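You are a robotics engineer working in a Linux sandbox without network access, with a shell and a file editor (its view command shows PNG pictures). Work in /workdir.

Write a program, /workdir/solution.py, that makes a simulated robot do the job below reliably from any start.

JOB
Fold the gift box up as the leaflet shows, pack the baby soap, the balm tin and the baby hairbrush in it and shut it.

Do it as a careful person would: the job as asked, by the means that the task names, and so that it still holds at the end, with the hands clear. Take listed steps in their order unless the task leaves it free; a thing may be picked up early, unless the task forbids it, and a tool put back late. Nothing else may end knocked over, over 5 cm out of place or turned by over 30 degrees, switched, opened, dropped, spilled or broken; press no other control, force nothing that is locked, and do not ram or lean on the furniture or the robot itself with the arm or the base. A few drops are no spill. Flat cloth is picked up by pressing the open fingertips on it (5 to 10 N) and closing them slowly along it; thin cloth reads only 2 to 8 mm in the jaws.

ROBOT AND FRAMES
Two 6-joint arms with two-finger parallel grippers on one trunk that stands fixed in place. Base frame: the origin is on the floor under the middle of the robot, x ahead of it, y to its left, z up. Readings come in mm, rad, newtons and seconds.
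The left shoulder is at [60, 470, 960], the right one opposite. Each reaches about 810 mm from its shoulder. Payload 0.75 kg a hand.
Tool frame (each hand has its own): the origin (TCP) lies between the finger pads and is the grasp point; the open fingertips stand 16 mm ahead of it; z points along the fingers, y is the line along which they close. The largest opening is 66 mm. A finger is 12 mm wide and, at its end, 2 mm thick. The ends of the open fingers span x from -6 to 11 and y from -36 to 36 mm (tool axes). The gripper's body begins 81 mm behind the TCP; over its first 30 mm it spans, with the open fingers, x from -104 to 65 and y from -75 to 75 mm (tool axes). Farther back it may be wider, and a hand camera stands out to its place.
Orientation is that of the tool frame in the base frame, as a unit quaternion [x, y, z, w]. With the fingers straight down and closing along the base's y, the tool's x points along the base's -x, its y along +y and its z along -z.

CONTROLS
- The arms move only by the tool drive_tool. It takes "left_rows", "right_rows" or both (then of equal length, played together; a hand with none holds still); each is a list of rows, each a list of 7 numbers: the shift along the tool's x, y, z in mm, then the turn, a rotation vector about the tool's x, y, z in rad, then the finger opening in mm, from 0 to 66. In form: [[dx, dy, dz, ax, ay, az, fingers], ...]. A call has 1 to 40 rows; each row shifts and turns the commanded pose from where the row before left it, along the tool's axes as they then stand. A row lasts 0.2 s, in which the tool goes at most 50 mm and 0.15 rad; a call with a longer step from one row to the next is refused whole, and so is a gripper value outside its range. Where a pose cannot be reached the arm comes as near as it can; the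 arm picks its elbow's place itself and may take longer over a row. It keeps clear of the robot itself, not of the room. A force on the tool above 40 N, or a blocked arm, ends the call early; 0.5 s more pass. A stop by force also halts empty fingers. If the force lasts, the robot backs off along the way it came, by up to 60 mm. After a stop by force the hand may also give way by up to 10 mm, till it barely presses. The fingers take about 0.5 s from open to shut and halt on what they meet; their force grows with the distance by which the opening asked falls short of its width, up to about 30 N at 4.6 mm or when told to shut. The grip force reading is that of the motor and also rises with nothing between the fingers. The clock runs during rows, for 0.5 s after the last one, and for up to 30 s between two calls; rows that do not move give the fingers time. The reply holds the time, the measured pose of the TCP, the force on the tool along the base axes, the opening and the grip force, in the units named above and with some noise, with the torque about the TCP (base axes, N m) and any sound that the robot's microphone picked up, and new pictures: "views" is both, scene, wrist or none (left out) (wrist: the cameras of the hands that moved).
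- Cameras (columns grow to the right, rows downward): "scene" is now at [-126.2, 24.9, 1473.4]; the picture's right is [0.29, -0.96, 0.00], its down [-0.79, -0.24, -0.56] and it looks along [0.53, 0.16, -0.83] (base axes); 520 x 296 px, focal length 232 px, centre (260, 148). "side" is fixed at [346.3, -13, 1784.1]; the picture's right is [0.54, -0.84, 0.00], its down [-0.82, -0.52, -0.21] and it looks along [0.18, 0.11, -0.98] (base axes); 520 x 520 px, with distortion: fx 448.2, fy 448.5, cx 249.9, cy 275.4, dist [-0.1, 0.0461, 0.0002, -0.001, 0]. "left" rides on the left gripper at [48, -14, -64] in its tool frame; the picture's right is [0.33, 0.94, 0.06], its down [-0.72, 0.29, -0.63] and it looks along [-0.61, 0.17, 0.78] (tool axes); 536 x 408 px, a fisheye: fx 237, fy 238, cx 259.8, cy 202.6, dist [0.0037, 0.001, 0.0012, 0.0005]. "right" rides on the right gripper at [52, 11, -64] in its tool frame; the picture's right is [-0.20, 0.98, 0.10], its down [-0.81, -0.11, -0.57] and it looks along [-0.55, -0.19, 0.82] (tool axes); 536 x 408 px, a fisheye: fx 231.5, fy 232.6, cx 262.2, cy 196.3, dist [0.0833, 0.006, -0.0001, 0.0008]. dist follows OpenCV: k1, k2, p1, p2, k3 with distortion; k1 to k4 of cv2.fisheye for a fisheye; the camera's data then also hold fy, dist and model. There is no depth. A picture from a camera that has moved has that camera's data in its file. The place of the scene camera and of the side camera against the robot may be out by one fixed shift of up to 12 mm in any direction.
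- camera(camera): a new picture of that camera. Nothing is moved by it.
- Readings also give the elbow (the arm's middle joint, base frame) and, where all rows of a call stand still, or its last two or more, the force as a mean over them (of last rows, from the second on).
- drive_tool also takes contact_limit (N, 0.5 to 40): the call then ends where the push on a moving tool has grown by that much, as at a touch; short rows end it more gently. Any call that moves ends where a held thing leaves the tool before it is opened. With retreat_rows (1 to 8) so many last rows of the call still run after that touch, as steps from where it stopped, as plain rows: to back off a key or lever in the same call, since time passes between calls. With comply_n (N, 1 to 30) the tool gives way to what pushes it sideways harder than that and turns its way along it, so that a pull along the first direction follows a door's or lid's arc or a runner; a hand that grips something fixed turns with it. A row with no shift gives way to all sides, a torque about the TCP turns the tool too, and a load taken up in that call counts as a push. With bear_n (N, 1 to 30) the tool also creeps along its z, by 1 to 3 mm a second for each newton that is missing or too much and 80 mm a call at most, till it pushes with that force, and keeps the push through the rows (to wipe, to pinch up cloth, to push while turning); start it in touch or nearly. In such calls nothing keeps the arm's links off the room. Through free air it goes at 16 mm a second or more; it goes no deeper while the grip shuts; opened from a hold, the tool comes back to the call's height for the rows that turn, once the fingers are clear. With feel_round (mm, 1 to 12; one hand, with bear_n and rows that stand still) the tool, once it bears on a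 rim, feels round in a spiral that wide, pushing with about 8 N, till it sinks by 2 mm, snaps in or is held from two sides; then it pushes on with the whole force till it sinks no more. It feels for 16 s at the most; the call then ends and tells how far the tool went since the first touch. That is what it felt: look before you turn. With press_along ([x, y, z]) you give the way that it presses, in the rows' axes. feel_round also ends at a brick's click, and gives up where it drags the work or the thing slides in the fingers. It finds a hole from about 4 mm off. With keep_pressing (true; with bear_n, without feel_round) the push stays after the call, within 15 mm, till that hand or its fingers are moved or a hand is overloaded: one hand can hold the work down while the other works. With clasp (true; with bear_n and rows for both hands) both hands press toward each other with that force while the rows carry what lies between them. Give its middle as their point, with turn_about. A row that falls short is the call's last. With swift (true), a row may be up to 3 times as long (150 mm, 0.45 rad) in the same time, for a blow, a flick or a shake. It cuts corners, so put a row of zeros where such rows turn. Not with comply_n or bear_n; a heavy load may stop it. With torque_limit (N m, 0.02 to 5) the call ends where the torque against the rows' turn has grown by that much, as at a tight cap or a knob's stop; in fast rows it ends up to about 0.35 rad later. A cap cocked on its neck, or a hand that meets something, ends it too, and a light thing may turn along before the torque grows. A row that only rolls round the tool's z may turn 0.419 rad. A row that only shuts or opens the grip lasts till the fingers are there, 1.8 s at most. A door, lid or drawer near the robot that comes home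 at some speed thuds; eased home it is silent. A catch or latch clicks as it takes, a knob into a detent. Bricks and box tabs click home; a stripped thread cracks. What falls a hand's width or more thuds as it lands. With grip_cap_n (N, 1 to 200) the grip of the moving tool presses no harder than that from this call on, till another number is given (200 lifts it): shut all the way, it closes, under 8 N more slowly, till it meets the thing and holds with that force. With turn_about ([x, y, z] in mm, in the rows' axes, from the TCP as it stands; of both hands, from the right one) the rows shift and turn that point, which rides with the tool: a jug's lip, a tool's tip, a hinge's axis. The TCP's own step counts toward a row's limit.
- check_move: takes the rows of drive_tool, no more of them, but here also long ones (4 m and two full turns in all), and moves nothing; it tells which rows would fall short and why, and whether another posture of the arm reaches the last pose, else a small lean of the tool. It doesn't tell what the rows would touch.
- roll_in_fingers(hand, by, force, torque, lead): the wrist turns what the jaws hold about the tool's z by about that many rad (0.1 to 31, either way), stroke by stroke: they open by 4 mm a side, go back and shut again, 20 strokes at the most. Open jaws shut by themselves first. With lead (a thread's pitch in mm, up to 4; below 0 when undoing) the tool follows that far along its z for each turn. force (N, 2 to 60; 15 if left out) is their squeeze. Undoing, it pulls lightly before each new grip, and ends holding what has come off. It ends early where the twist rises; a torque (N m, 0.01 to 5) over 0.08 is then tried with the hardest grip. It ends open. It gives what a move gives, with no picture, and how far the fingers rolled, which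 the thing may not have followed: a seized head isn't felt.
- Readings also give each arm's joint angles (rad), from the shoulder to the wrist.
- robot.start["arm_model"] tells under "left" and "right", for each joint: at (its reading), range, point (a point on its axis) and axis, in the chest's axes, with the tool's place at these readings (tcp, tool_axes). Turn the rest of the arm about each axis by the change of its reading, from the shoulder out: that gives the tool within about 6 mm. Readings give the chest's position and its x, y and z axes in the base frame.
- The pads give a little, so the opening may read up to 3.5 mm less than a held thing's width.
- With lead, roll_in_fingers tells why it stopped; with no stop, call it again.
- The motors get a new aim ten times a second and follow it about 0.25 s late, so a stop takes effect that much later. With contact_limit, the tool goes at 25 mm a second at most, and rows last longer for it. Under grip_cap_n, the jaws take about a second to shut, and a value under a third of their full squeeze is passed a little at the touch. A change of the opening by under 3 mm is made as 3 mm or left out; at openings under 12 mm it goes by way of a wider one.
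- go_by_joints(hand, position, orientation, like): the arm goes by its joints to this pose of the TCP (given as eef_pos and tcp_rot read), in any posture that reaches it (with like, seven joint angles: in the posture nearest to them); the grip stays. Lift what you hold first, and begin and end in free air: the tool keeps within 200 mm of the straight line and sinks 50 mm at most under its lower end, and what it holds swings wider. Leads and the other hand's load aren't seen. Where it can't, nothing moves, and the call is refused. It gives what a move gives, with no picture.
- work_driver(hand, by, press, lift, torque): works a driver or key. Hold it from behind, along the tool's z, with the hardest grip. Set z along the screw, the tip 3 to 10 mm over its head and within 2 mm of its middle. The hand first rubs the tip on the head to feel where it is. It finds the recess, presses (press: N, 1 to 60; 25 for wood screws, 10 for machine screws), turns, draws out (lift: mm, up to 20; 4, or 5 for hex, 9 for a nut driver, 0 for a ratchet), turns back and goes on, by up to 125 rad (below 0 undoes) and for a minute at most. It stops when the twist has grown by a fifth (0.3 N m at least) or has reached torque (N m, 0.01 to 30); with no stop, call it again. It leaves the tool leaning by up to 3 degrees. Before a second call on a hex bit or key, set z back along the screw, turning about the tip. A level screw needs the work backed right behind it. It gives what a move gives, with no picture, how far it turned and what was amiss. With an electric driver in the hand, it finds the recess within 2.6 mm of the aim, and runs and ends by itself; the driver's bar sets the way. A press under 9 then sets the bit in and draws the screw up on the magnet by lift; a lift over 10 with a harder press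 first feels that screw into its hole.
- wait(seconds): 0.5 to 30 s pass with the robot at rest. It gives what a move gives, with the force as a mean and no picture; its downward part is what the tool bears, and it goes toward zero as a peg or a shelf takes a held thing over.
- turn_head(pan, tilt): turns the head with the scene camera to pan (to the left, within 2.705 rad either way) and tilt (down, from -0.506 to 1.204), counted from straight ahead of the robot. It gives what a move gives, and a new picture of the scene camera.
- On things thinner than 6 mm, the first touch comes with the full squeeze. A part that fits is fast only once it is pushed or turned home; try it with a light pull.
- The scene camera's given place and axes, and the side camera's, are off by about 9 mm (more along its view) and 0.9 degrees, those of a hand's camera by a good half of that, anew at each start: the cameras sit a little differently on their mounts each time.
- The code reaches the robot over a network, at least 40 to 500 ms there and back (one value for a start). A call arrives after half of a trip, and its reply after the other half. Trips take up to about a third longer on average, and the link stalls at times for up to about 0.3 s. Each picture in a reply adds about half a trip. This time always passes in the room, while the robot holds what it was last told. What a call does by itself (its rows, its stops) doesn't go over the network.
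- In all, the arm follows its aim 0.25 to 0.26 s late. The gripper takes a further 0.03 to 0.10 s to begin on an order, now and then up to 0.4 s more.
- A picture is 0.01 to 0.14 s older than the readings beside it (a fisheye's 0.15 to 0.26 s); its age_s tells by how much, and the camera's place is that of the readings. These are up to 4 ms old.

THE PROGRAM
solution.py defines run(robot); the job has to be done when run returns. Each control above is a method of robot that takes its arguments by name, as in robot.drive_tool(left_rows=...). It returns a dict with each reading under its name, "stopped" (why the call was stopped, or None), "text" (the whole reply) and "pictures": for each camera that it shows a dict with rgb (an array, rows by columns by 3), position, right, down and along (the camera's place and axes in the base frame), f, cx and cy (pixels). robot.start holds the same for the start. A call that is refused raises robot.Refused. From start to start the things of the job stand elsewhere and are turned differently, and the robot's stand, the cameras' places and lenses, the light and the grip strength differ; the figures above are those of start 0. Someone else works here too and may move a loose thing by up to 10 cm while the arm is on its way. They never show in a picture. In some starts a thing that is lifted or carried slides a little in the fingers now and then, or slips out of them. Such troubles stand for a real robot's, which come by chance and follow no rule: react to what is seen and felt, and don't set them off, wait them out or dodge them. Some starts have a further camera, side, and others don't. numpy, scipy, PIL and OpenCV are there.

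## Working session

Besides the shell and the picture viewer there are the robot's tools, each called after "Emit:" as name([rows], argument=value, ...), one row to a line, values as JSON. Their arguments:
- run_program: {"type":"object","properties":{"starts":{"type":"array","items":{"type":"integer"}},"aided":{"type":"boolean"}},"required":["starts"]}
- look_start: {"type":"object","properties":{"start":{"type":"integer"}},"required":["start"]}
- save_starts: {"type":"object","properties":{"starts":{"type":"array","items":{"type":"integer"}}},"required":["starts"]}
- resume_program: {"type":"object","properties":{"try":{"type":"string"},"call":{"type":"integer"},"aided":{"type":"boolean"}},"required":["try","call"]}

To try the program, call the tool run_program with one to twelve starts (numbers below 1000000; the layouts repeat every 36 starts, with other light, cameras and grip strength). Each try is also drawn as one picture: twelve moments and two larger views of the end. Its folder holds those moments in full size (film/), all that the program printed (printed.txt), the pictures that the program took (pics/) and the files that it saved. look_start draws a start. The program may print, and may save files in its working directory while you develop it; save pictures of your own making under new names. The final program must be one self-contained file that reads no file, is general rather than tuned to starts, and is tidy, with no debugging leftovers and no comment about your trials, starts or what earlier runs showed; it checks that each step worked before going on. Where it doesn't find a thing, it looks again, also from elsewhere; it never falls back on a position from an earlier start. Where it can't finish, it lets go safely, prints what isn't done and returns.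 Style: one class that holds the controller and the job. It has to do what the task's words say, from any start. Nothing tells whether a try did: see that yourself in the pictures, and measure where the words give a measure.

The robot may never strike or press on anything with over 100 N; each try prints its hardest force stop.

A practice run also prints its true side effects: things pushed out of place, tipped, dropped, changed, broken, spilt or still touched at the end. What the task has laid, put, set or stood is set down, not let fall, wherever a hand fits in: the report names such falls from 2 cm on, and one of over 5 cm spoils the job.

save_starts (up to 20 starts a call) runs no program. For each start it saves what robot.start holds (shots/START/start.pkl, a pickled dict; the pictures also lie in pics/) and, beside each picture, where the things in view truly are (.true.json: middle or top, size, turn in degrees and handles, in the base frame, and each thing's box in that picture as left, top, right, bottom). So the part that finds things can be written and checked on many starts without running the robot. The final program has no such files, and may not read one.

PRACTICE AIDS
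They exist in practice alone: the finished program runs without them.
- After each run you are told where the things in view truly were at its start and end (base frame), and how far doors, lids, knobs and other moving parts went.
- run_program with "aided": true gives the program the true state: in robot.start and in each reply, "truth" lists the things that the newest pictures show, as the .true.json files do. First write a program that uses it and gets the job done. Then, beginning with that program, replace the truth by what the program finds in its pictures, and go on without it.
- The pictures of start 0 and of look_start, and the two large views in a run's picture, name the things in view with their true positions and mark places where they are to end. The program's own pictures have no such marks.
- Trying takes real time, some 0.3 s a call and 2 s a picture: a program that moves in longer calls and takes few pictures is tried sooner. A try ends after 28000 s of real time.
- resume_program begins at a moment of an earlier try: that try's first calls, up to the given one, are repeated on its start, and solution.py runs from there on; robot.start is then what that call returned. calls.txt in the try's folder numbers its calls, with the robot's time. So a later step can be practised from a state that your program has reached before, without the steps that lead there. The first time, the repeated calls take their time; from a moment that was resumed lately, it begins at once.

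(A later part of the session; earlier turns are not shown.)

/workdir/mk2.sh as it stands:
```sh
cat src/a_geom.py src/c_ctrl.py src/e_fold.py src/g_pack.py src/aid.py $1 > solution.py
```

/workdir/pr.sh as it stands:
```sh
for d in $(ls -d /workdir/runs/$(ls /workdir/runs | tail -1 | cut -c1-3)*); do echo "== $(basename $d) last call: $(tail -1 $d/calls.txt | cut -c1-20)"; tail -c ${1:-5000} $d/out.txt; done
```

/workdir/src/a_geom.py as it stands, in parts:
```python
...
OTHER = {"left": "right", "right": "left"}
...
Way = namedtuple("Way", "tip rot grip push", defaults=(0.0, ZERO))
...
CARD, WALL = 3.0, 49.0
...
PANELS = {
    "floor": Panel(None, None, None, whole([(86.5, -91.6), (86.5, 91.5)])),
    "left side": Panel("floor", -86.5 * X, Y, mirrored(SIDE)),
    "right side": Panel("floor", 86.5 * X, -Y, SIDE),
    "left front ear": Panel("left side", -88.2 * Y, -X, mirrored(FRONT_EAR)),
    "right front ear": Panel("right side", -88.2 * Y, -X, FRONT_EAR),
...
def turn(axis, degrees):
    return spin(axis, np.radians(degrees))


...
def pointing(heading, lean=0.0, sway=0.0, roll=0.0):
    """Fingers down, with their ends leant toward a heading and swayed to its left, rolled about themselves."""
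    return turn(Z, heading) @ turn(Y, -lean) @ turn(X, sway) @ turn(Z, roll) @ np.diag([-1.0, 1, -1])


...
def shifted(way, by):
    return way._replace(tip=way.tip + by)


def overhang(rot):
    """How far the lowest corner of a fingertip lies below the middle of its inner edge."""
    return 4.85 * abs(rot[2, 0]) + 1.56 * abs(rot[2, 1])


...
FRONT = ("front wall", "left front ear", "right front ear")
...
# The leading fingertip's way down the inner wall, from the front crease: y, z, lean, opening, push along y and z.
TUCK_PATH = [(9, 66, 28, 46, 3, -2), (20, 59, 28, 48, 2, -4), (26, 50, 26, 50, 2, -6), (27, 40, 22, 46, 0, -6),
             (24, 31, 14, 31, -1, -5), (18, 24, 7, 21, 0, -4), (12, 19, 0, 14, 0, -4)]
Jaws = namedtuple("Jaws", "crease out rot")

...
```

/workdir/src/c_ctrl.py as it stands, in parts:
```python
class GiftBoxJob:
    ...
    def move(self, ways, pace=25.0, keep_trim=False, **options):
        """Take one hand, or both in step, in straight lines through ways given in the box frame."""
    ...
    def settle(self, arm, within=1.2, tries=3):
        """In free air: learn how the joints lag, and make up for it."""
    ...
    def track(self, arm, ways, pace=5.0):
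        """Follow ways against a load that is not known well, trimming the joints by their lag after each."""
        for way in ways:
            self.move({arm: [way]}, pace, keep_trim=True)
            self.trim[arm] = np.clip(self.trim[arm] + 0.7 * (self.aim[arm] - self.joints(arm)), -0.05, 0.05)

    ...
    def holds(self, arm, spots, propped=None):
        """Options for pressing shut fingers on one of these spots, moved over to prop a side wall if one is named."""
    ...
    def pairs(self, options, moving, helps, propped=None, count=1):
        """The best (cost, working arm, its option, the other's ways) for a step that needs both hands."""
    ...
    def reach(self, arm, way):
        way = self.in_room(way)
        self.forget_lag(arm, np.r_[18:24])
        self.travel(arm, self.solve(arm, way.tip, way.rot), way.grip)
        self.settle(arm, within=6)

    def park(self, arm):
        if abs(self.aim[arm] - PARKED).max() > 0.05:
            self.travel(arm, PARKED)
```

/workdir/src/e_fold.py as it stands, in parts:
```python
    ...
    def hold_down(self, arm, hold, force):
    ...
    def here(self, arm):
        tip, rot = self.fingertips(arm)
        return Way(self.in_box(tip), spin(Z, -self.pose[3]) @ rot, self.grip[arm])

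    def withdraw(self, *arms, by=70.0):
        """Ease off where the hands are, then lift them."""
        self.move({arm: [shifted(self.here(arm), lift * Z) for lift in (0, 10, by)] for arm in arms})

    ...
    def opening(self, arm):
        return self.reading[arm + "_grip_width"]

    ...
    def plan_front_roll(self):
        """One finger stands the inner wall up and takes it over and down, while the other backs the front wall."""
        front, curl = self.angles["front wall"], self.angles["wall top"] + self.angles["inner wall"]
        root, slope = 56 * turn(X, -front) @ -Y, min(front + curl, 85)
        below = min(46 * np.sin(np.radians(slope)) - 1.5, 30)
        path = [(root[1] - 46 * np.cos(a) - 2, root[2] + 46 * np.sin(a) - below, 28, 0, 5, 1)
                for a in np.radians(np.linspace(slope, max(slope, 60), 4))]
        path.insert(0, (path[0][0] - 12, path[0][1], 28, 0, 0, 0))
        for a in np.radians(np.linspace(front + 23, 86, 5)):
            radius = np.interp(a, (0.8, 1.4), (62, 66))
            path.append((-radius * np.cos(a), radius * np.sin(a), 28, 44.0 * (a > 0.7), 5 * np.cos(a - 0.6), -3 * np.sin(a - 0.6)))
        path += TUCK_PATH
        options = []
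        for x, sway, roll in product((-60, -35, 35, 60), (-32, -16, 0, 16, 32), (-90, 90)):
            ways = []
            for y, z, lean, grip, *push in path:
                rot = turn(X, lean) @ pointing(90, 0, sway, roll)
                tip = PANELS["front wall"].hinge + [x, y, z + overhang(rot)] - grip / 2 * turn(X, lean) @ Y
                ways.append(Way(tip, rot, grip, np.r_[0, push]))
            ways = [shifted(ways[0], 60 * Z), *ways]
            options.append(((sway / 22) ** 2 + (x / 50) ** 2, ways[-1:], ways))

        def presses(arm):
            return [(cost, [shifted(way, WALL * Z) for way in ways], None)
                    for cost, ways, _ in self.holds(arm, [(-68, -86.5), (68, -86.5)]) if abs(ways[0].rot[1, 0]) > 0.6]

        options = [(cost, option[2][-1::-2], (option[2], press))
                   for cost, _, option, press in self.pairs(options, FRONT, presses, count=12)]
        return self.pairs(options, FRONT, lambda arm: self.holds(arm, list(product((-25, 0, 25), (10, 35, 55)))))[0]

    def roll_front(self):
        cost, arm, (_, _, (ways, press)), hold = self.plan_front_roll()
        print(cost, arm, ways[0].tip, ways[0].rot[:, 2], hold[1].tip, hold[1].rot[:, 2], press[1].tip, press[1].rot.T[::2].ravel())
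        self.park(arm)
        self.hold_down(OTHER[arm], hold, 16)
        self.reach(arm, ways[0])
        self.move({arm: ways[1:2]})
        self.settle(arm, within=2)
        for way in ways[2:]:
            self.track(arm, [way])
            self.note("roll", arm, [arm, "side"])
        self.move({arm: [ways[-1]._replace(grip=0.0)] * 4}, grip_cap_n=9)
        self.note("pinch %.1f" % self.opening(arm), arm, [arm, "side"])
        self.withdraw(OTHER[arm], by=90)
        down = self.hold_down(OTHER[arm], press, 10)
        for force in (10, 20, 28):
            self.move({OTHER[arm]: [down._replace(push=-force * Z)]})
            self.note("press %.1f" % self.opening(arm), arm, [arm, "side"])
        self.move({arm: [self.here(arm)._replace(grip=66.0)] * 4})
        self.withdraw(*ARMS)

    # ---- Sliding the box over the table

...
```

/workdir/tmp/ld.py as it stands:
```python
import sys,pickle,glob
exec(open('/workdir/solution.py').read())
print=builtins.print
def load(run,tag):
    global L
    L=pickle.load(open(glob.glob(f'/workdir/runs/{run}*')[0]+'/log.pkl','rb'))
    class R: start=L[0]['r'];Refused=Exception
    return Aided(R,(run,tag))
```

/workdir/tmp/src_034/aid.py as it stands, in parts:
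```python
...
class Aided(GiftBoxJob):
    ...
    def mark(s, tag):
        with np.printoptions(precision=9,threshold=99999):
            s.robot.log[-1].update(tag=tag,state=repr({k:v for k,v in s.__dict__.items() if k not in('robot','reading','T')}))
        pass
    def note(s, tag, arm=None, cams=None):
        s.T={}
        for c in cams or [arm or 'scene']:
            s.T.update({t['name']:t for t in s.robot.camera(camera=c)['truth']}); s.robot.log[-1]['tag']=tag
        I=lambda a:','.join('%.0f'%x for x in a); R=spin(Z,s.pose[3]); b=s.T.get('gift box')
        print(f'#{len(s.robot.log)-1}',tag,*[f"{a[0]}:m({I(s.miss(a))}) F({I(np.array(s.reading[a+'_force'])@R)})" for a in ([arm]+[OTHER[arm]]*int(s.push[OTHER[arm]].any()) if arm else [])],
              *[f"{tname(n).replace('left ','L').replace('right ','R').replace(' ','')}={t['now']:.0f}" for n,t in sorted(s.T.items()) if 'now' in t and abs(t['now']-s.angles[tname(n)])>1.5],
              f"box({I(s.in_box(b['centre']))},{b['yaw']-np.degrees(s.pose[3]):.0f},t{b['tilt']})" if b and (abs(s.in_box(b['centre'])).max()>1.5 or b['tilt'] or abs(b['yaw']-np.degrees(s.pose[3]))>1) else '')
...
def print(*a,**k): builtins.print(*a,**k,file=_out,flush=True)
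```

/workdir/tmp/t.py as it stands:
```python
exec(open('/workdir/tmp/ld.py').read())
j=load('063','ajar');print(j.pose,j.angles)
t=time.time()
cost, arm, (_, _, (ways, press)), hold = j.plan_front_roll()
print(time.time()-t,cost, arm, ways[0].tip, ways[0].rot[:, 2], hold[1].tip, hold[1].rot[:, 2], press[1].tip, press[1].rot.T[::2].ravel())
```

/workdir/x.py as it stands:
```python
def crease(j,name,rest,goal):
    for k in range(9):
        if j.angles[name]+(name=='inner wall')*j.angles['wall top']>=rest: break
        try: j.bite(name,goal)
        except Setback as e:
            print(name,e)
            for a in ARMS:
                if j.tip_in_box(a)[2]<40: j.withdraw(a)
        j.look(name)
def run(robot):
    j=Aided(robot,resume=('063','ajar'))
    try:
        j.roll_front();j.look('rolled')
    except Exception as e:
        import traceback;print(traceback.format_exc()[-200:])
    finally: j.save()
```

View /workdir/tmp/a.png

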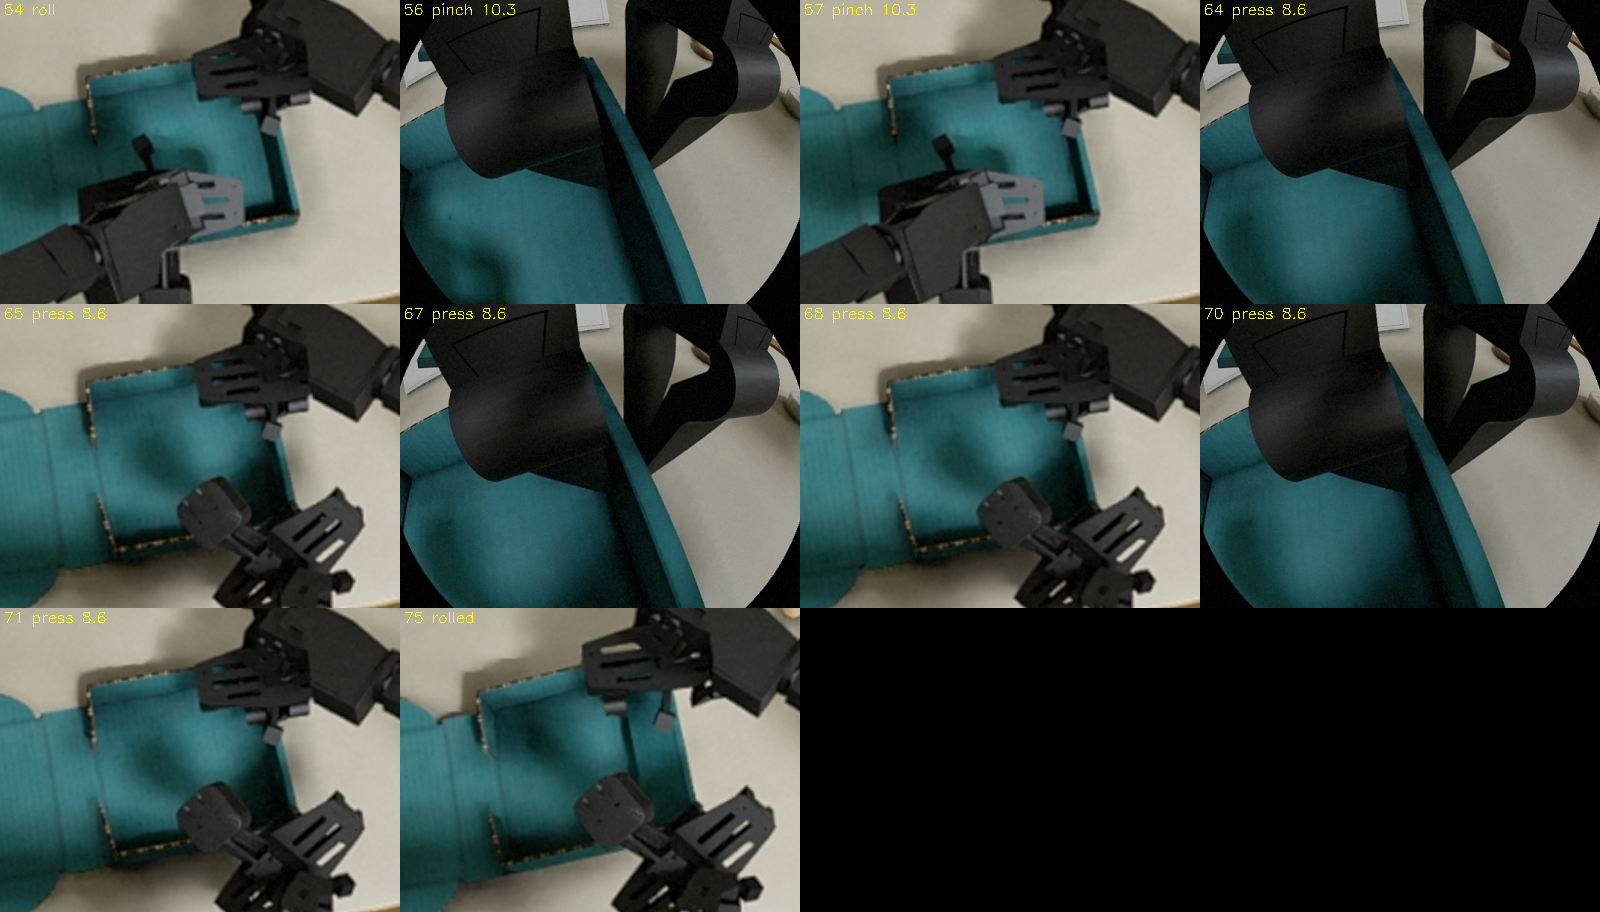

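```bash
cd /workdir && export OMP_NUM_THREADS=1 && python3 - <<'E'
s=open('src/e_fold.py').read()
s=s.replace("if abs(ways[0].rot[1, 0]) > 0.6]","if abs(ways[0].rot[1, 0]) > 0.6 and -0.3 < ways[0].rot[2, 0] / ways[0].rot[1, 0] < 0.1]")
s=s.replace("[(-68, -86.5), (68, -86.5)]","[(-68, -84.5), (68, -84.5)]")
s=s.replace('''            self.note("roll", arm, [arm, "side"])\n''','')
s=s.replace('''        self.withdraw(OTHER[arm], by=90)\n''','''        self.withdraw(OTHER[arm], by=90)\n        self.mark("pinched")\n''')
s=s.replace("(10, 20, 28):","(10, 20, 28, 36):")
open('src/e_fold.py','w').write(s)
E
sh mk2.sh x.py; cd tmp; python3 t.py
```

```text
[416.    35.62 739.67   0.05] {'floor': 0.0, 'left side': 80.7, 'right side': 83.6, 'left front ear': 68.9, 'right front ear': 83.6, 'left back ear': 82.2, 'right back ear': 87.4, 'front wall': -0.0, 'wall top': 0.3, 'inner wall': 15.3, 'back wall': 0.0, 'lid': 0.0, 'left wing': 0.0, 'right wing': 0.0, 'flap': 0.0}
0.17994165420532227 13.892183165329481 right [  60.   -205.91   62.23] [ 0.    0.47 -0.88] [ 0.  55.   1.5] [ 0.  0. -1.] [-68.   -84.5   52.51] [-0.43  0.87 -0.26  0.55  0.02 -0.84]
```

Emit:
resume_program(try="063_start32", call=341, aided=true)

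```text
start 32: the program ran to its end; ended at 787 s after 27 calls; force stops 0; side effects: gift box front is still touched; gift box inner is still touched; picture: runs/069_start32/film.png
truly, at the start (base frame, mm): gift box middle [457.0, 95.0, 740.0], turned 14.0 degrees; baby soap middle [346.0, -157.0, 750.0], turned 79.0 degrees; gift box inside top [457.0, 97.0, 741.0], turned 14.0 degrees; balm tin middle [319.0, -75.0, 748.0], turned 162.0 degrees; baby hairbrush middle [639.0, -236.0, 748.0], turned 158.0 degrees; gift box left side middle [349.0, 68.0, 740.0], turned to 0.0 degrees (shut 90.0, open 0.0); gift box left back ear middle [322.0, 181.0, 740.0], turned to 0.0 degrees (shut 90.0, open 0.0); gift box left front ear middle [378.0, -46.0, 740.0], turned to -0.0 degrees (shut 90.0, open 0.0); gift box inner wall middle [498.0, -72.0, 740.0], turned to 0.0 degrees (shut 90.0, open 0.0); gift box back wall middle [429.0, 208.0, 740.0], turned to -0.0 degrees (shut 90.0, open 0.0); gift box front wall middle [485.0, -18.0, 740.0], turned to -0.0 degrees (shut 90.0, open 0.0); gift box wall top middle [492.0, -45.0, 740.0], turned to -0.0 degrees (shut 90.0, open 0.0); gift box right side middle [565.0, 122.0, 740.0], turned to 0.0 degrees (shut 90.0, open 0.0); gift box left lid wing middle [304.0, 294.0, 740.0], turned to 0.0 degrees (shut 90.0, open 0.0); gift box lid middle [402.0, 315.0, 740.0], turned to 0.0 degrees (shut 90.0, open 0.0); gift box right back ear middle [537.0, 234.0, 740.0], turned to 0.0 degrees (shut 90.0, open 0.0)
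truly, at the end (base frame, mm): gift box middle [419.0, 38.0, 740.0], turned 4.0 degrees; baby soap middle [379.0, -303.0, 750.0], turned 14.0 degrees; gift box inside top [419.0, 40.0, 741.0], turned 4.0 degrees; balm tin middle [487.0, -310.0, 748.0], turned 103.0 degrees; baby hairbrush middle [639.0, -236.0, 748.0], turned 158.0 degrees; gift box right front ear middle [484.0, -46.0, 765.0], turned to 90.0 degrees (shut 90.0, open 0.0); gift box inner wall middle [425.0, -46.0, 768.0], turned to 120.6 degrees (shut 90.0, open 0.0); gift box front wall middle [426.0, -53.0, 764.0], turned to 90.5 degrees (shut 90.0, open 0.0); gift box wall top middle [426.0, -50.0, 790.0], turned to 57.5 degrees (shut 90.0, open 0.0); gift box right side middle [507.0, 44.0, 764.0], turned to 87.8 degrees (shut 90.0, open 0.0); gift box left side middle [332.0, 32.0, 764.0], turned to 87.8 degrees (shut 90.0, open 0.0); gift box left front ear middle [368.0, -54.0, 765.0], turned to 90.0 degrees (shut 90.0, open 0.0); gift box left back ear middle [353.0, 126.0, 765.0], turned to 82.2 degrees (shut 90.0, open 0.0); gift box right back ear middle [473.0, 132.0, 765.0], turned to 87.4 degrees (shut 90.0, open 0.0); gift box back wall middle [411.0, 154.0, 740.0], turned to -0.0 degrees (shut 90.0, open 0.0); gift box lid middle [403.0, 265.0, 740.0], turned to 0.0 degrees (shut 90.0, open 0.0)
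truly, parts that move: gift box left side turns from 90 (shut) to 0 (open) degrees: 0 at the start, 0 to 87.8 on the way, 87.8 at the end; gift box left back ear turns from 90 (shut) to 0 (open) degrees: 0 at the start, 0 to 82.2 on the way, 82.2 at the end; gift box left front ear turns from 90 (shut) to 0 (open) degrees: -0 at the start, -0 to 92.3 on the way, 90 at the end; gift box inner wall turns from 90 (shut) to 0 (open) degrees: 0 at the start, 0 to 122.7 on the way, 120.6 at the end; gift box back wall turns from 90 (shut) to 0 (open) degrees: -0 at the start, -0 to -0 on the way, -0 at the end; gift box front wall turns from 90 (shut) to 0 (open) degrees: -0 at the start, -0 to 90.9 on the way, 90.5 at the end; gift box wall top turns from 90 (shut) to 0 (open) degrees: -0 at the start, -0 to 57.5 on the way, 57.5 at the end; gift box right side turns from 90 (shut) to 0 (open) degrees: 0 at the start, 0 to 87.8 on the way, 87.8 at the end
```

```bash
cd /workdir && sh pr.sh 2600
```

```text
== 069_start32 last call: 368 786.4 s drive_to
13.892183165329481 right [  60.   -205.91   62.23] [ 0.    0.47 -0.88] [ 0.  55.   1.5] [ 0.  0. -1.] [-68.   -84.5   52.51] [-0.43  0.87 -0.26  0.55  0.02 -0.84]
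#25 pinch 14.6 r:m(-1,5,-3) F(-1,-1,2) l:m(1,2,1) F(-1,2,17) frontwall=90 innerwall=122 Lfrontear=90 Lside=87 Rfrontear=90 Rside=87 walltop=48 box(3,1,0,1,t0)
   ! 27 left hand out of reach, approached as far as the arm can: row 10 (row 10: the arm would meet the other arm; short by 8.0 mm and 0.122 rad)
 in drive
    super().drive(steps, **o)
    ~~~~~~~~~~~~~^^^^^^^^^^^^
  File "solution.py", line 331, in drive
    raise Setback("a pose was out of reach")
<run_path>.Setback: a pose was out of reach
```

```bash
cd /workdir && export OMP_NUM_THREADS=1
python3 - <<'E'
s=open('src/e_fold.py').read()
a=s.index("        for x, sway, roll in product((-60");b=s.index("    # ---- Sliding")
s=s[:a]+'''        for x, sway, roll in product((-35, 0, 35), (-32, -16, 0, 16, 32), (-90, 90)):
            ways = []
            for y, z, lean, grip, *push in path:
                rot = turn(X, lean) @ pointing(90, 0, sway, roll)
                tip = PANELS["front wall"].hinge + [x, y, z + overhang(rot)] - grip / 2 * turn(X, lean) @ Y
                ways.append(Way(tip, rot, grip, np.r_[0, push]))
            ways = [shifted(ways[0], 60 * Z), *ways]
            options.append(((sway / 22) ** 2 + (x / 50) ** 2, ways[-1::-2], ways))
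        return self.pairs(options, FRONT, lambda arm: self.holds(arm, list(product((-25, 0, 25), (10, 35, 55)))))[0]

    def roll_front(self):
        cost, arm, (_, _, ways), hold = self.plan_front_roll()
        print(cost, arm, ways[0].tip, ways[0].rot[:, 2], hold[1].tip, hold[1].rot[:, 2])
        self.park(arm)
        self.hold_down(OTHER[arm], hold, 16)
        self.reach(arm, ways[0])
        self.move({arm: ways[1:2]})
        self.settle(arm, within=2)
        for way in ways[2:]:
            self.track(arm, [way])
            self.note("roll %.0f" % self.opening(arm), arm, [arm, "side"])
        self.move({arm: [ways[-1]._replace(grip=0.0)] * 4}, grip_cap_n=15)
        self.note("pinch %.1f" % self.opening(arm), arm, [arm, "side"])
        self.move({arm: [self.here(arm)._replace(grip=66.0)] * 4})
        self.withdraw(arm)
        self.withdraw(OTHER[arm])

'''+s[b:]
open('src/e_fold.py','w').write(s)
s=open('src/a_geom.py').read()
a=s.index("TUCK_PATH =");b=s.index("Jaws =")
s=s[:a]+'''TUCK_PATH = [(7, 65, 28, 32, 2, -4), (10, 58, 28, 26, 0, -10), (12, 51, 28, 20, -3, -13), (12, 44, 22, 16, -3, -13),
             (11, 36, 14, 14, -2, -12), (10, 27, 5, 12, 0, -8), (9, 19, 0, 11, 0, -6)]
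'''+s[b:]
open('src/a_geom.py','w').write(s)
E
sh mk2.sh x.py
```

```text
(no output)
```

Emit:
resume_program(try="063_start32", call=341, aided=true)

```text
start 32: the program ran to its end; ended at 787 s after 46 calls; force stops 0; side effects: gift box is still touched; gift box front is still touched; gift box inner is still touched; picture: runs/070_start32/film.png
truly, at the start (base frame, mm): gift box middle [457.0, 95.0, 740.0], turned 14.0 degrees; baby soap middle [346.0, -157.0, 750.0], turned 79.0 degrees; gift box inside top [457.0, 97.0, 741.0], turned 14.0 degrees; balm tin middle [319.0, -75.0, 748.0], turned 162.0 degrees; baby hairbrush middle [639.0, -236.0, 748.0], turned 158.0 degrees; gift box left side middle [349.0, 68.0, 740.0], turned to 0.0 degrees (shut 90.0, open 0.0); gift box left back ear middle [322.0, 181.0, 740.0], turned to 0.0 degrees (shut 90.0, open 0.0); gift box left front ear middle [378.0, -46.0, 740.0], turned to -0.0 degrees (shut 90.0, open 0.0); gift box inner wall middle [498.0, -72.0, 740.0], turned to 0.0 degrees (shut 90.0, open 0.0); gift box back wall middle [429.0, 208.0, 740.0], turned to -0.0 degrees (shut 90.0, open 0.0); gift box front wall middle [485.0, -18.0, 740.0], turned to -0.0 degrees (shut 90.0, open 0.0); gift box wall top middle [492.0, -45.0, 740.0], turned to -0.0 degrees (shut 90.0, open 0.0); gift box right side middle [565.0, 122.0, 740.0], turned to 0.0 degrees (shut 90.0, open 0.0); gift box left lid wing middle [304.0, 294.0, 740.0], turned to 0.0 degrees (shut 90.0, open 0.0); gift box lid middle [402.0, 315.0, 740.0], turned to 0.0 degrees (shut 90.0, open 0.0); gift box right back ear middle [537.0, 234.0, 740.0], turned to 0.0 degrees (shut 90.0, open 0.0)
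truly, at the end (base frame, mm): gift box middle [420.0, 38.0, 740.0], turned 3.0 degrees; baby soap middle [379.0, -303.0, 750.0], turned 14.0 degrees; gift box inside top [419.0, 40.0, 741.0], turned 3.0 degrees; balm tin middle [487.0, -310.0, 748.0], turned 103.0 degrees; baby hairbrush middle [639.0, -236.0, 748.0], turned 158.0 degrees; gift box wall top middle [425.0, -52.0, 792.0], turned to 9.4 degrees (shut 90.0, open 0.0); gift box left front ear middle [367.0, -53.0, 764.0], turned to 89.8 degrees (shut 90.0, open 0.0); gift box inner wall middle [424.0, -39.0, 775.0], turned to 139.5 degrees (shut 90.0, open 0.0); gift box front wall middle [425.0, -53.0, 764.0], turned to 90.3 degrees (shut 90.0, open 0.0); gift box right back ear middle [474.0, 131.0, 764.0], turned to 87.4 degrees (shut 90.0, open 0.0); gift box right side middle [506.0, 43.0, 764.0], turned to 89.7 degrees (shut 90.0, open 0.0); gift box back wall middle [413.0, 154.0, 740.0], turned to 0.0 degrees (shut 90.0, open 0.0); gift box right front ear middle [482.0, -47.0, 764.0], turned to 89.8 degrees (shut 90.0, open 0.0); gift box left back ear middle [355.0, 127.0, 764.0], turned to 82.2 degrees (shut 90.0, open 0.0); gift box left side middle [333.0, 33.0, 764.0], turned to 89.7 degrees (shut 90.0, open 0.0); gift box lid middle [407.0, 265.0, 740.0], turned to -0.0 degrees (shut 90.0, open 0.0)
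truly, parts that move: gift box left side turns from 90 (shut) to 0 (open) degrees: 0 at the start, 0 to 89.7 on the way, 89.7 at the end; gift box left back ear turns from 90 (shut) to 0 (open) degrees: 0 at the start, 0 to 82.2 on the way, 82.2 at the end; gift box left front ear turns from 90 (shut) to 0 (open) degrees: -0 at the start, -0 to 89.8 on the way, 89.8 at the end; gift box inner wall turns from 90 (shut) to 0 (open) degrees: 0 at the start, 0 to 139.5 on the way, 139.5 at the end; gift box back wall turns from 90 (shut) to 0 (open) degrees: -0 at the start, -0 to -0 on the way, 0 at the end; gift box front wall turns from 90 (shut) to 0 (open) degrees: -0 at the start, -0 to 90.3 on the way, 90.3 at the end; gift box wall top turns from 90 (shut) to 0 (open) degrees: -0 at the start, -0.2 to 12.4 on the way, 9.4 at the end; gift box right side turns from 90 (shut) to 0 (open) degrees: 0 at the start, 0 to 89.7 on the way, 89.7 at the end
```

```bash
cd /workdir && sh pr.sh 1900
```

```text
== 070_start32 last call: 387 786.9 s drive_to
3.521804996738029 right [ -35.   -205.91   62.23] [ 0.    0.47 -0.88] [25.   35.    2.67] [-0.2  -0.17 -0.97]
#9 roll 0 r:m(-1,-1,0) F(-6,-10,3) l:m(-1,1,0) F(-0,2,18) 
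#12 roll 0 r:m(3,1,4) F(-3,-7,-1) l:m(1,3,0) F(-1,2,17) innerwall=26 walltop=5 box(3,2,0,-0,t0)
#15 roll 0 r:m(3,-1,2) F(-4,-9,2) l:m(1,3,0) F(-1,3,16) innerwall=33 walltop=9 box(3,2,0,-0,t0)
#18 roll 0 r:m(3,2,5) F(-2,-7,4) l:m(1,3,0) F(-0,2,17) innerwall=49 walltop=11 box(3,2,0,-0,t0)
#21 roll 0 r:m(-4,1,-6) F(-3,-6,2) l:m(1,3,0) F(0,2,17) frontwall=6 innerwall=67 walltop=12 box(3,2,0,-0,t0)
#24 roll 0 r:m(-3,-0,-3) F(-3,-6,-1) l:m(1,3,0) F(0,1,16) frontwall=25 innerwall=61 walltop=11 box(3,2,0,-0,t0)
#27 roll 44 r:m(-3,5,1) F(2,-2,-1) l:m(1,3,0) F(-1,2,18) frontwall=49 innerwall=53 Lfrontear=79 walltop=7 box(3,2,0,-0,t0)
#30 roll 44 r:m(3,-2,1) F(1,-3,-1) l:m(1,3,0) F(-1,1,19) frontwall=55 innerwall=50 Lfrontear=81 walltop=7 box(4,2,0,-0,t0)
#33 roll 44 r:m(2,-3,-2) F(-1,-3,3) l:m(1,3,0) F(-0,1,17) frontwall=67 innerwall=58 Lfrontear=84 Rfrontear=86 walltop=8 box(4,2,0,-0,t0)
#36 roll 32 r:m(3,-3,-1) F(-1,-4,5) l:m(1,3,0) F(-0,1,15) frontwall=77 innerwall=59 Lfrontear=87 Rfrontear=87 walltop=8 box(4,2,0,-0,t0)
#39 roll 26 r:m(2,-9,-3) F(1,-2,5) l:m(1,3,0) F(-1,1,14) frontwall=71 innerwall=90 Lfrontear=85 Rfrontear=86 walltop=12 box(4,2,0,-0,t0)
#42 roll 20 r:m(2,-6,-1) F(-1,-2,12) l:m(2,3,-0) F(-0,0,18) frontwall=74 innerwall=102 Lfrontear=88 Lside=86 Rfrontear=87 Rside=86 walltop=12 box(4,2,0,-0,t0)
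#45 roll 17 r:m(2,-0,2) F(1,-1,12) l:m(2,3,-0) F(-1,0,17) frontwall=82 innerwall=121 Lfrontear=89 Lside=90 Rfrontear=89 Rside=90 walltop=7 box(4,2,0,-0,t0)
solution.py", line 327, in drive
    raise Setback(self.reading["stopped"])
<run_path>.Setback: stopped in row 4 (right hand): the held thing left the tool; the commanded pose is now the measured one
```

```bash
cd /workdir && for r in 051 052 053 054; do echo == $r; cut -c1-150 runs/${r}_*/out.txt | head -30; done
```

```text
== 051
#2 0 Lbackear=-6 Lfrontear=125 Lside=84 Rbackear=-3 box(3,2,0,-2,t0)
   ! 3 left hand out of reach, approached as far as the arm can: row 18 (row 18: joint 6 at its end (1 is at the shoulder); short by 15.0 mm and 0.105
wall top a pose was out of reach
#7 wall top Lfrontear=68 Lside=82 box(-3,60,0,-8,t0)
wall top out of reach
#9 wall top 
wall top out of reach
#11 wall top 
wall top out of reach
#13 wall top 
wall top out of reach
#15 wall top 
wall top out of reach
#17 wall top 
wall top out of reach
#19 wall top 
wall top out of reach
#21 wall top 
wall top out of reach
#23 wall top 
#25 ajar 
3.5659183844491955 right [ 0.    0.47 -0.88] [ 0.   60.    3.15] [ 0.04 -0.36 -0.93]
   ! 26 right hand out of reach, approached as far as the arm can: row 11 (row 11: joint 6 at its end (1 is at the shoulder); short by 24.0 mm and 0.1
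Traceback (most recent call last):
  File "solution.py", line 832, in run
    j.roll_front();j.look('rolled')
    ~~~~~~~~~~~~^^
  File "solution.py", line 657, in roll_front
    self.park(arm)
    ~~~~~~~~~^^^^^
== 052
#2 0 
wall top right t24 w58 h-7.0 #19 wall top innerwall=4 
wall top right t24 w58 h-7.4 wall top stopped in row 1 (right hand): the force on the tool passed its limit at 48 N (the readings are from after the s
#35 wall top innerwall=6 
wall top right t35 w55 h-7.4 #50 wall top innerwall=11 
wall top right t35 w55 h-8.6 #65 wall top innerwall=17 
#67 ajar 
6.512586857071902 right [ 0.    0.47 -0.88] [ 0.   35.    3.12] [-0.07 -0.35 -0.93]
#80 roll r:m(0,-0,-0) F(-2,-1,1) l:m(-0,1,1) F(1,1,17) 
#83 roll r:m(1,0,0) F(-2,-2,-2) l:m(-0,1,1) F(-1,1,16) frontwall=2 innerwall=23 walltop=3 
#86 roll r:m(0,-2,0) F(-2,-2,-2) l:m(-0,1,1) F(-0,2,17) frontwall=10 innerwall=36 walltop=10 
#89 roll r:m(2,-2,2) F(-2,-4,-0) l:m(-0,1,1) F(-1,1,16) frontwall=21 innerwall=53 walltop=14 
#92 roll r:m(3,-1,2) F(-2,-5,1) l:m(-0,1,1) F(-1,2,17) frontwall=33 innerwall=78 walltop=14 
#95 roll r:m(3,1,2) F(-2,-4,3) l:m(-0,1,1) F(-1,1,18) frontwall=56 innerwall=86 Rfrontear=77 walltop=12 
#98 roll r:m(1,3,3) F(1,-3,3) l:m(-0,1,1) F(-1,1,17) frontwall=46 innerwall=91 walltop=10 
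#101 roll r:m(-2,0,-2) F(1,-4,4) l:m(-0,1,1) F(-1,2,18) frontwall=21 innerwall=100 walltop=10 
#104 roll r:m(-2,-3,-5) F(-1,-3,4) l:m(-0,1,1) F(-0,0,17) frontwall=17 innerwall=121 Rfrontear=79 walltop=10 
#107 roll r:m(-1,-5,-3) F(-3,-4,3) l:m(-0,1,1) F(0,0,15) frontwall=20 innerwall=135 Lfrontear=85 Rfrontear=85 walltop=10 
#110 roll r:m(0,-0,1) F(-1,-4,2) l:m(-0,1,1) F(-0,1,16) frontwall=26 innerwall=144 Lfrontear=88 Rfrontear=88 walltop=8 
#113 roll r:m(0,3,2) F(-2,-4,3) l:m(-0,1,1) F(0,0,16) frontwall=28 innerwall=149 Lfrontear=89 Rfrontear=89 walltop=8 
#116 roll r:m(-2,3,1) F(-3,-3,1) l:m(-0,1,1) F(0,0,16) frontwall=23 innerwall=86 
#119 roll r:m(0,2,3) F(1,-0,1) l:m(-0,1,1) F(0,1,17) frontwall=23 innerwall=86 
#122 pinch r:m(-1,-1,-1) F(-1,-2,0) l:m(-0,1,1) F(0,-0,17) frontwall=23 innerwall=86 
0.0
#126 rolled frontwall=23 innerwall=84 
== 053
#2 0 
#15 t24 w59 h-8.1 g12 r:m(-1,-0,-2) F(-1,-5,27) innerwall=18 walltop=14 
#19 wall top innerwall=3 box(-0,-2,0,-0,t0)
#31 t24 w60 h-9.5 g11 r:m(-1,-0,-3) F(-0,-6,28) innerwall=24 walltop=12 
#35 wall top innerwall=7 
#47 t35 w56 h-7.0 g2 r:m(-1,-0,-2) F(-1,-2,20) innerwall=34 walltop=14 
#51 wall top innerwall=13 box(-1,-2,0,-0,t0)
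#60 t35 w54 h-7.5 g2 r:m(-3,1,-2) F(-3,-4,23) innerwall=42 walltop=12 
#64 wall top innerwall=18 
#74 t35 w53 h-8.3 g0 r:m(-2,1,-3) F(-2,-3,22) innerwall=49 walltop=11 
#78 wall top innerwall=23 
#87 t35 w50 h-7.9 g0 r:m(-3,0,-2) F(-1,-2,21) innerwall=55 walltop=11 
#91 wall top innerwall=27 
#99 t35 w48 h-13.0 g0 r:m(-2,1,-2) F(-3,-3,23) innerwall=56 walltop=12 
#103 wall top innerwall=31 
#112 t35 w17 h-10.2 g0 r:m(-3,-1,-3) F(-3,-4,24) innerwall=108 walltop=11 box(-1,-2,0,-0,t0)
#116 wall top innerwall=58 
#127 t25 w18 h-26.4 g0 r:m(-2,1,-1) F(-0,1,24) innerwall=151 walltop=4 box(-1,-2,0,-0,t0)
#131 wall top innerwall=84 
== 054
#2 0 
#12 t24 w61 h-12.6 g12 r:m(-2,1,-2) F(-2,-7,26) innerwall=19 walltop=14 
#16 wall top innerwall=4 
#29 t24 w61 h-12.2 g12 r:m(-3,1,-1) F(-2,-6,26) innerwall=26 walltop=13 
#33 wall top innerwall=7 
#44 t35 w55 h-8.7 g5 r:m(0,1,-2) F(-5,-6,20) innerwall=39 walltop=12 
#48 wall top innerwall=16 box(1,2,-0,0,t0)
#60 t35 w52 h-7.5 g1 r:m(-1,1,-2) F(-1,-0,20) innerwall=47 walltop=12 
#64 wall top innerwall=21 
#73 t35 w50 h-8.8 g0 r:m(-2,0,-2) F(-5,-4,22) innerwall=55 walltop=11 
#77 wall top innerwall=26 
#86 t35 w48 h-9.6 g0 r:m(-0,1,-2) F(-3,-2,22) innerwall=60 walltop=12 
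#90 wall top innerwall=30 
#100 t35 w21 h-5.2 g0 r:m(-1,1,-4) F(-1,1,20) innerwall=97 walltop=8 
#104 wall top innerwall=52 box(3,5,-0,1,t0)
#116 t25 w19 h-25.7 g0 r:m(-1,-1,-1) F(-4,-4,27) innerwall=143 walltop=6 box(-1,-2,-0,-0,t0)
#120 wall top innerwall=80 box(2,3,-0,-0,t0)
#2 0 
#13 t24 w56 h-6.0 g8 l:m(1,-0,-1) F(3,-5,20) innerwall=18 walltop=15 
#17 wall top innerwall=3 
#30 t24 w53 h-1.0 g6 l:m(0,-2,-1) F(1,-3,21) innerwall=19 walltop=14 box(-1,-2,0,-0,t0)
#34 wall top innerwall=4 box(2,-6,0,1,t0)
#48 t24 w55 h-3.5 g6 l:m(-0,1,-0) F(-0,-1,22) innerwall=22 walltop=14 box(-0,-3,0,-1,t0)
#52 wall top innerwall=6 box(2,-4,0,0,t0)
wall top out of reach
#54 wall top 
wall top out of reach
#56 wall top 
wall top out of reach
#58 wall top 
```

```bash
cd /workdir && export OMP_NUM_THREADS=1
python3 - <<'E'
s=open('src/a_geom.py').read()
a=s.index("TUCK_PATH =");b=s.index("Jaws =")
s=s[:a]+'''TUCK_PATH = [(9, 66, 28, 46, 3, -2), (20, 59, 28, 48, 2, -4), (26, 50, 26, 50, 2, -6), (27, 40, 22, 46, 0, -6),
             (24, 31, 14, 31, -1, -5), (18, 24, 7, 21, 0, -4), (12, 19, 0, 14, 0, -4)]
'''+s[b:]
open('src/a_geom.py','w').write(s)
s=open('src/e_fold.py').read()
a=s.index("        for x, sway, roll in product((-35");b=s.index("    # ---- Sliding")
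s=s[:a]+'''        for x, sway, roll in product((-55, -35, 35, 55), (-32, -16, 0, 16, 32), (-90, 90)):
            ways = []
            for y, z, lean, grip, *push in path:
                rot = turn(X, lean) @ pointing(90, 0, sway, roll)
                tip = PANELS["front wall"].hinge + [x, y, z + overhang(rot)] - grip / 2 * turn(X, lean) @ Y
                ways.append(Way(tip, rot, grip, np.r_[0, push]))
            ways = [shifted(ways[0], 60 * Z), *ways]
            options.append(((sway / 22) ** 2 + (x / 50) ** 2, ways[-1:], ways))
        presses = []
        for x, heading, lean, roll in product((-70, 70), range(0, 360, 15), (15, 27, 36, 44, 52), (-90, 90)):
            rot = pointing(heading, lean, 0, roll)
            down = Way(np.array([x, -85.5, WALL + 4 + overhang(rot)]), rot)
            if abs(rot[1, 0]) > 0.6:
                presses.append(((lean / 40) ** 2 + 4 * rot[0, 0] ** 2, [shifted(down, 40 * Z), down], None))
        options = [(cost, option[2][-1::-2], (option[2], press))
                   for cost, _, option, press in self.pairs(options, FRONT, lambda arm: presses, count=12)]
        return self.pairs(options, FRONT, lambda arm: self.holds(arm, list(product((-25, 0, 25), (10, 35, 55)))))[0]

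    def roll_front(self):
        cost, arm, (_, _, (ways, press)), hold = self.plan_front_roll()
        print(cost, arm, ways[0].tip, ways[0].rot[:, 2], hold[1].tip, hold[1].rot[:, 2], press[1].tip, press[1].rot.T[::2].ravel())
        self.park(arm)
        self.hold_down(OTHER[arm], hold, 16)
        self.reach(arm, ways[0])
        self.move({arm: ways[1:2]})
        self.settle(arm, within=2)
        self.track(arm, ways[2:])
        self.move({arm: [ways[-1]._replace(grip=0.0)] * 8}, grip_cap_n=12)
        self.move({arm: [self.here(arm)] * 2}, grip_cap_n=7)
        self.note("pinch %.1f" % self.opening(arm), arm, [arm, "side"])
        self.withdraw(OTHER[arm], by=70)
        self.mark("pinched")
        print(self.here(arm).tip)
        down = self.hold_down(OTHER[arm], [shifted(way, (self.here(arm).tip[1] + 88.6) * Y) for way in press], 10)
        for force in (10, 20, 28, 36):
            self.move({OTHER[arm]: [down._replace(push=-force * Z)]})
            self.note("press %.1f" % self.opening(arm), arm, [OTHER[arm], arm, "side"])
        self.move({arm: [self.here(arm)._replace(grip=66.0)] * 4})
        self.withdraw(arm)
        self.withdraw(OTHER[arm])

'''+s[b:]
open('src/e_fold.py','w').write(s)
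E
sh mk2.sh x.py; cd tmp; python3 t.py
```

```text
[416.    35.62 739.67   0.05] {'floor': 0.0, 'left side': 80.7, 'right side': 83.6, 'left front ear': 68.9, 'right front ear': 83.6, 'left back ear': 82.2, 'right back ear': 87.4, 'front wall': -0.0, 'wall top': 0.3, 'inner wall': 15.3, 'back wall': 0.0, 'lid': 0.0, 'left wing': 0.0, 'right wing': 0.0, 'flap': 0.0}
0.24276232719421387 12.55702376911706 right [  55.   -205.91   62.23] [ 0.    0.47 -0.88] [-25.    55.     2.67] [ 0.2   0.16 -0.97] [-70.   -85.5   53.92] [ 0.26  0.97 -0.    0.57 -0.15 -0.81]
```

Emit:
resume_program(try="063_start32", call=341, aided=true)

```text
start 32: the program ran to its end; ended at 776 s after 23 calls; force stops 1, the hardest at 42 N; side effects: gift box is still touched; gift box inner is still touched; picture: runs/071_start32/film.png
truly, at the start (base frame, mm): gift box middle [457.0, 95.0, 740.0], turned 14.0 degrees; baby soap middle [346.0, -157.0, 750.0], turned 79.0 degrees; gift box inside top [457.0, 97.0, 741.0], turned 14.0 degrees; balm tin middle [319.0, -75.0, 748.0], turned 162.0 degrees; baby hairbrush middle [639.0, -236.0, 748.0], turned 158.0 degrees; gift box left side middle [349.0, 68.0, 740.0], turned to 0.0 degrees (shut 90.0, open 0.0); gift box left back ear middle [322.0, 181.0, 740.0], turned to 0.0 degrees (shut 90.0, open 0.0); gift box left front ear middle [378.0, -46.0, 740.0], turned to -0.0 degrees (shut 90.0, open 0.0); gift box inner wall middle [498.0, -72.0, 740.0], turned to 0.0 degrees (shut 90.0, open 0.0); gift box back wall middle [429.0, 208.0, 740.0], turned to -0.0 degrees (shut 90.0, open 0.0); gift box front wall middle [485.0, -18.0, 740.0], turned to -0.0 degrees (shut 90.0, open 0.0); gift box wall top middle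 [492.0, -45.0, 740.0], turned to -0.0 degrees (shut 90.0, open 0.0); gift box right side middle [565.0, 122.0, 740.0], turned to 0.0 degrees (shut 90.0, open 0.0); gift box left lid wing middle [304.0, 294.0, 740.0], turned to 0.0 degrees (shut 90.0, open 0.0); gift box lid middle [402.0, 315.0, 740.0], turned to 0.0 degrees (shut 90.0, open 0.0); gift box right back ear middle [537.0, 234.0, 740.0], turned to 0.0 degrees (shut 90.0, open 0.0)
truly, at the end (base frame, mm): gift box middle [422.0, 40.0, 740.0], turned 6.0 degrees; baby soap middle [379.0, -303.0, 750.0], turned 14.0 degrees; gift box inside top [422.0, 41.0, 741.0], turned 6.0 degrees; balm tin middle [487.0, -310.0, 748.0], turned 103.0 degrees; baby hairbrush middle [639.0, -236.0, 748.0], turned 158.0 degrees; gift box right front ear middle [492.0, -30.0, 767.0], turned to 114.6 degrees (shut 90.0, open 0.0); gift box left back ear middle [350.0, 125.0, 768.0], turned to 82.2 degrees (shut 90.0, open 0.0); gift box wall top middle [431.0, -47.0, 791.0], turned to 32.5 degrees (shut 90.0, open 0.0); gift box inner wall middle [428.0, -21.0, 792.0], turned to 60.3 degrees (shut 90.0, open 0.0); gift box back wall middle [410.0, 155.0, 740.0], turned to 0.0 degrees (shut 90.0, open 0.0); gift box front wall middle [431.0, -50.0, 764.0], turned to 92.8 degrees (shut 90.0, open 0.0); gift box left side middle [332.0, 31.0, 764.0], turned to 81.7 degrees (shut 90.0, open 0.0); gift box right back ear middle [475.0, 135.0, 767.0], turned to 87.4 degrees (shut 90.0, open 0.0); gift box right side middle [511.0, 49.0, 764.0], turned to 82.5 degrees (shut 90.0, open 0.0); gift box left front ear middle [367.0, -45.0, 768.0], turned to 109.2 degrees (shut 90.0, open 0.0); gift box lid middle [399.0, 266.0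, 740.0], turned to -0.0 degrees (shut 90.0, open 0.0)
truly, parts that move: gift box left side turns from 90 (shut) to 0 (open) degrees: 0 at the start, 0 to 81.7 on the way, 81.7 at the end; gift box left back ear turns from 90 (shut) to 0 (open) degrees: 0 at the start, 0 to 82.2 on the way, 82.2 at the end; gift box left front ear turns from 90 (shut) to 0 (open) degrees: -0 at the start, -0 to 109.2 on the way, 109.2 at the end; gift box inner wall turns from 90 (shut) to 0 (open) degrees: 0 at the start, 0 to 66.9 on the way, 60.3 at the end; gift box back wall turns from 90 (shut) to 0 (open) degrees: -0 at the start, -0 to 0.1 on the way, 0 at the end; gift box front wall turns from 90 (shut) to 0 (open) degrees: -0 at the start, -0 to 93.2 on the way, 92.8 at the end; gift box wall top turns from 90 (shut) to 0 (open) degrees: -0 at the start, -0 to 32.5 on the way, 32.5 at the end; gift box right side turns from 90 (shut) to 0 (open) degrees: 0 at the start, 0 to 83.6 on the way, 82.5 at the end
```

```bash
cd /workdir && sh pr.sh 1900
```

```text
== 071_start32 last call: 364 775.8 s drive_to
12.55702376911706 right [  55.   -205.91   62.23] [ 0.    0.47 -0.88] [-25.    55.     2.67] [ 0.2   0.16 -0.97] [-70.   -85.5   53.92] [ 0.26  0.97 -0.    0.57 -0.15 -0.81]
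eading["stopped"])
<run_path>.Setback: stopped in row 3 (right hand): the force on the tool passed its limit at 42 N (the readings are from after the stop); the commanded pose is now the measured one
```

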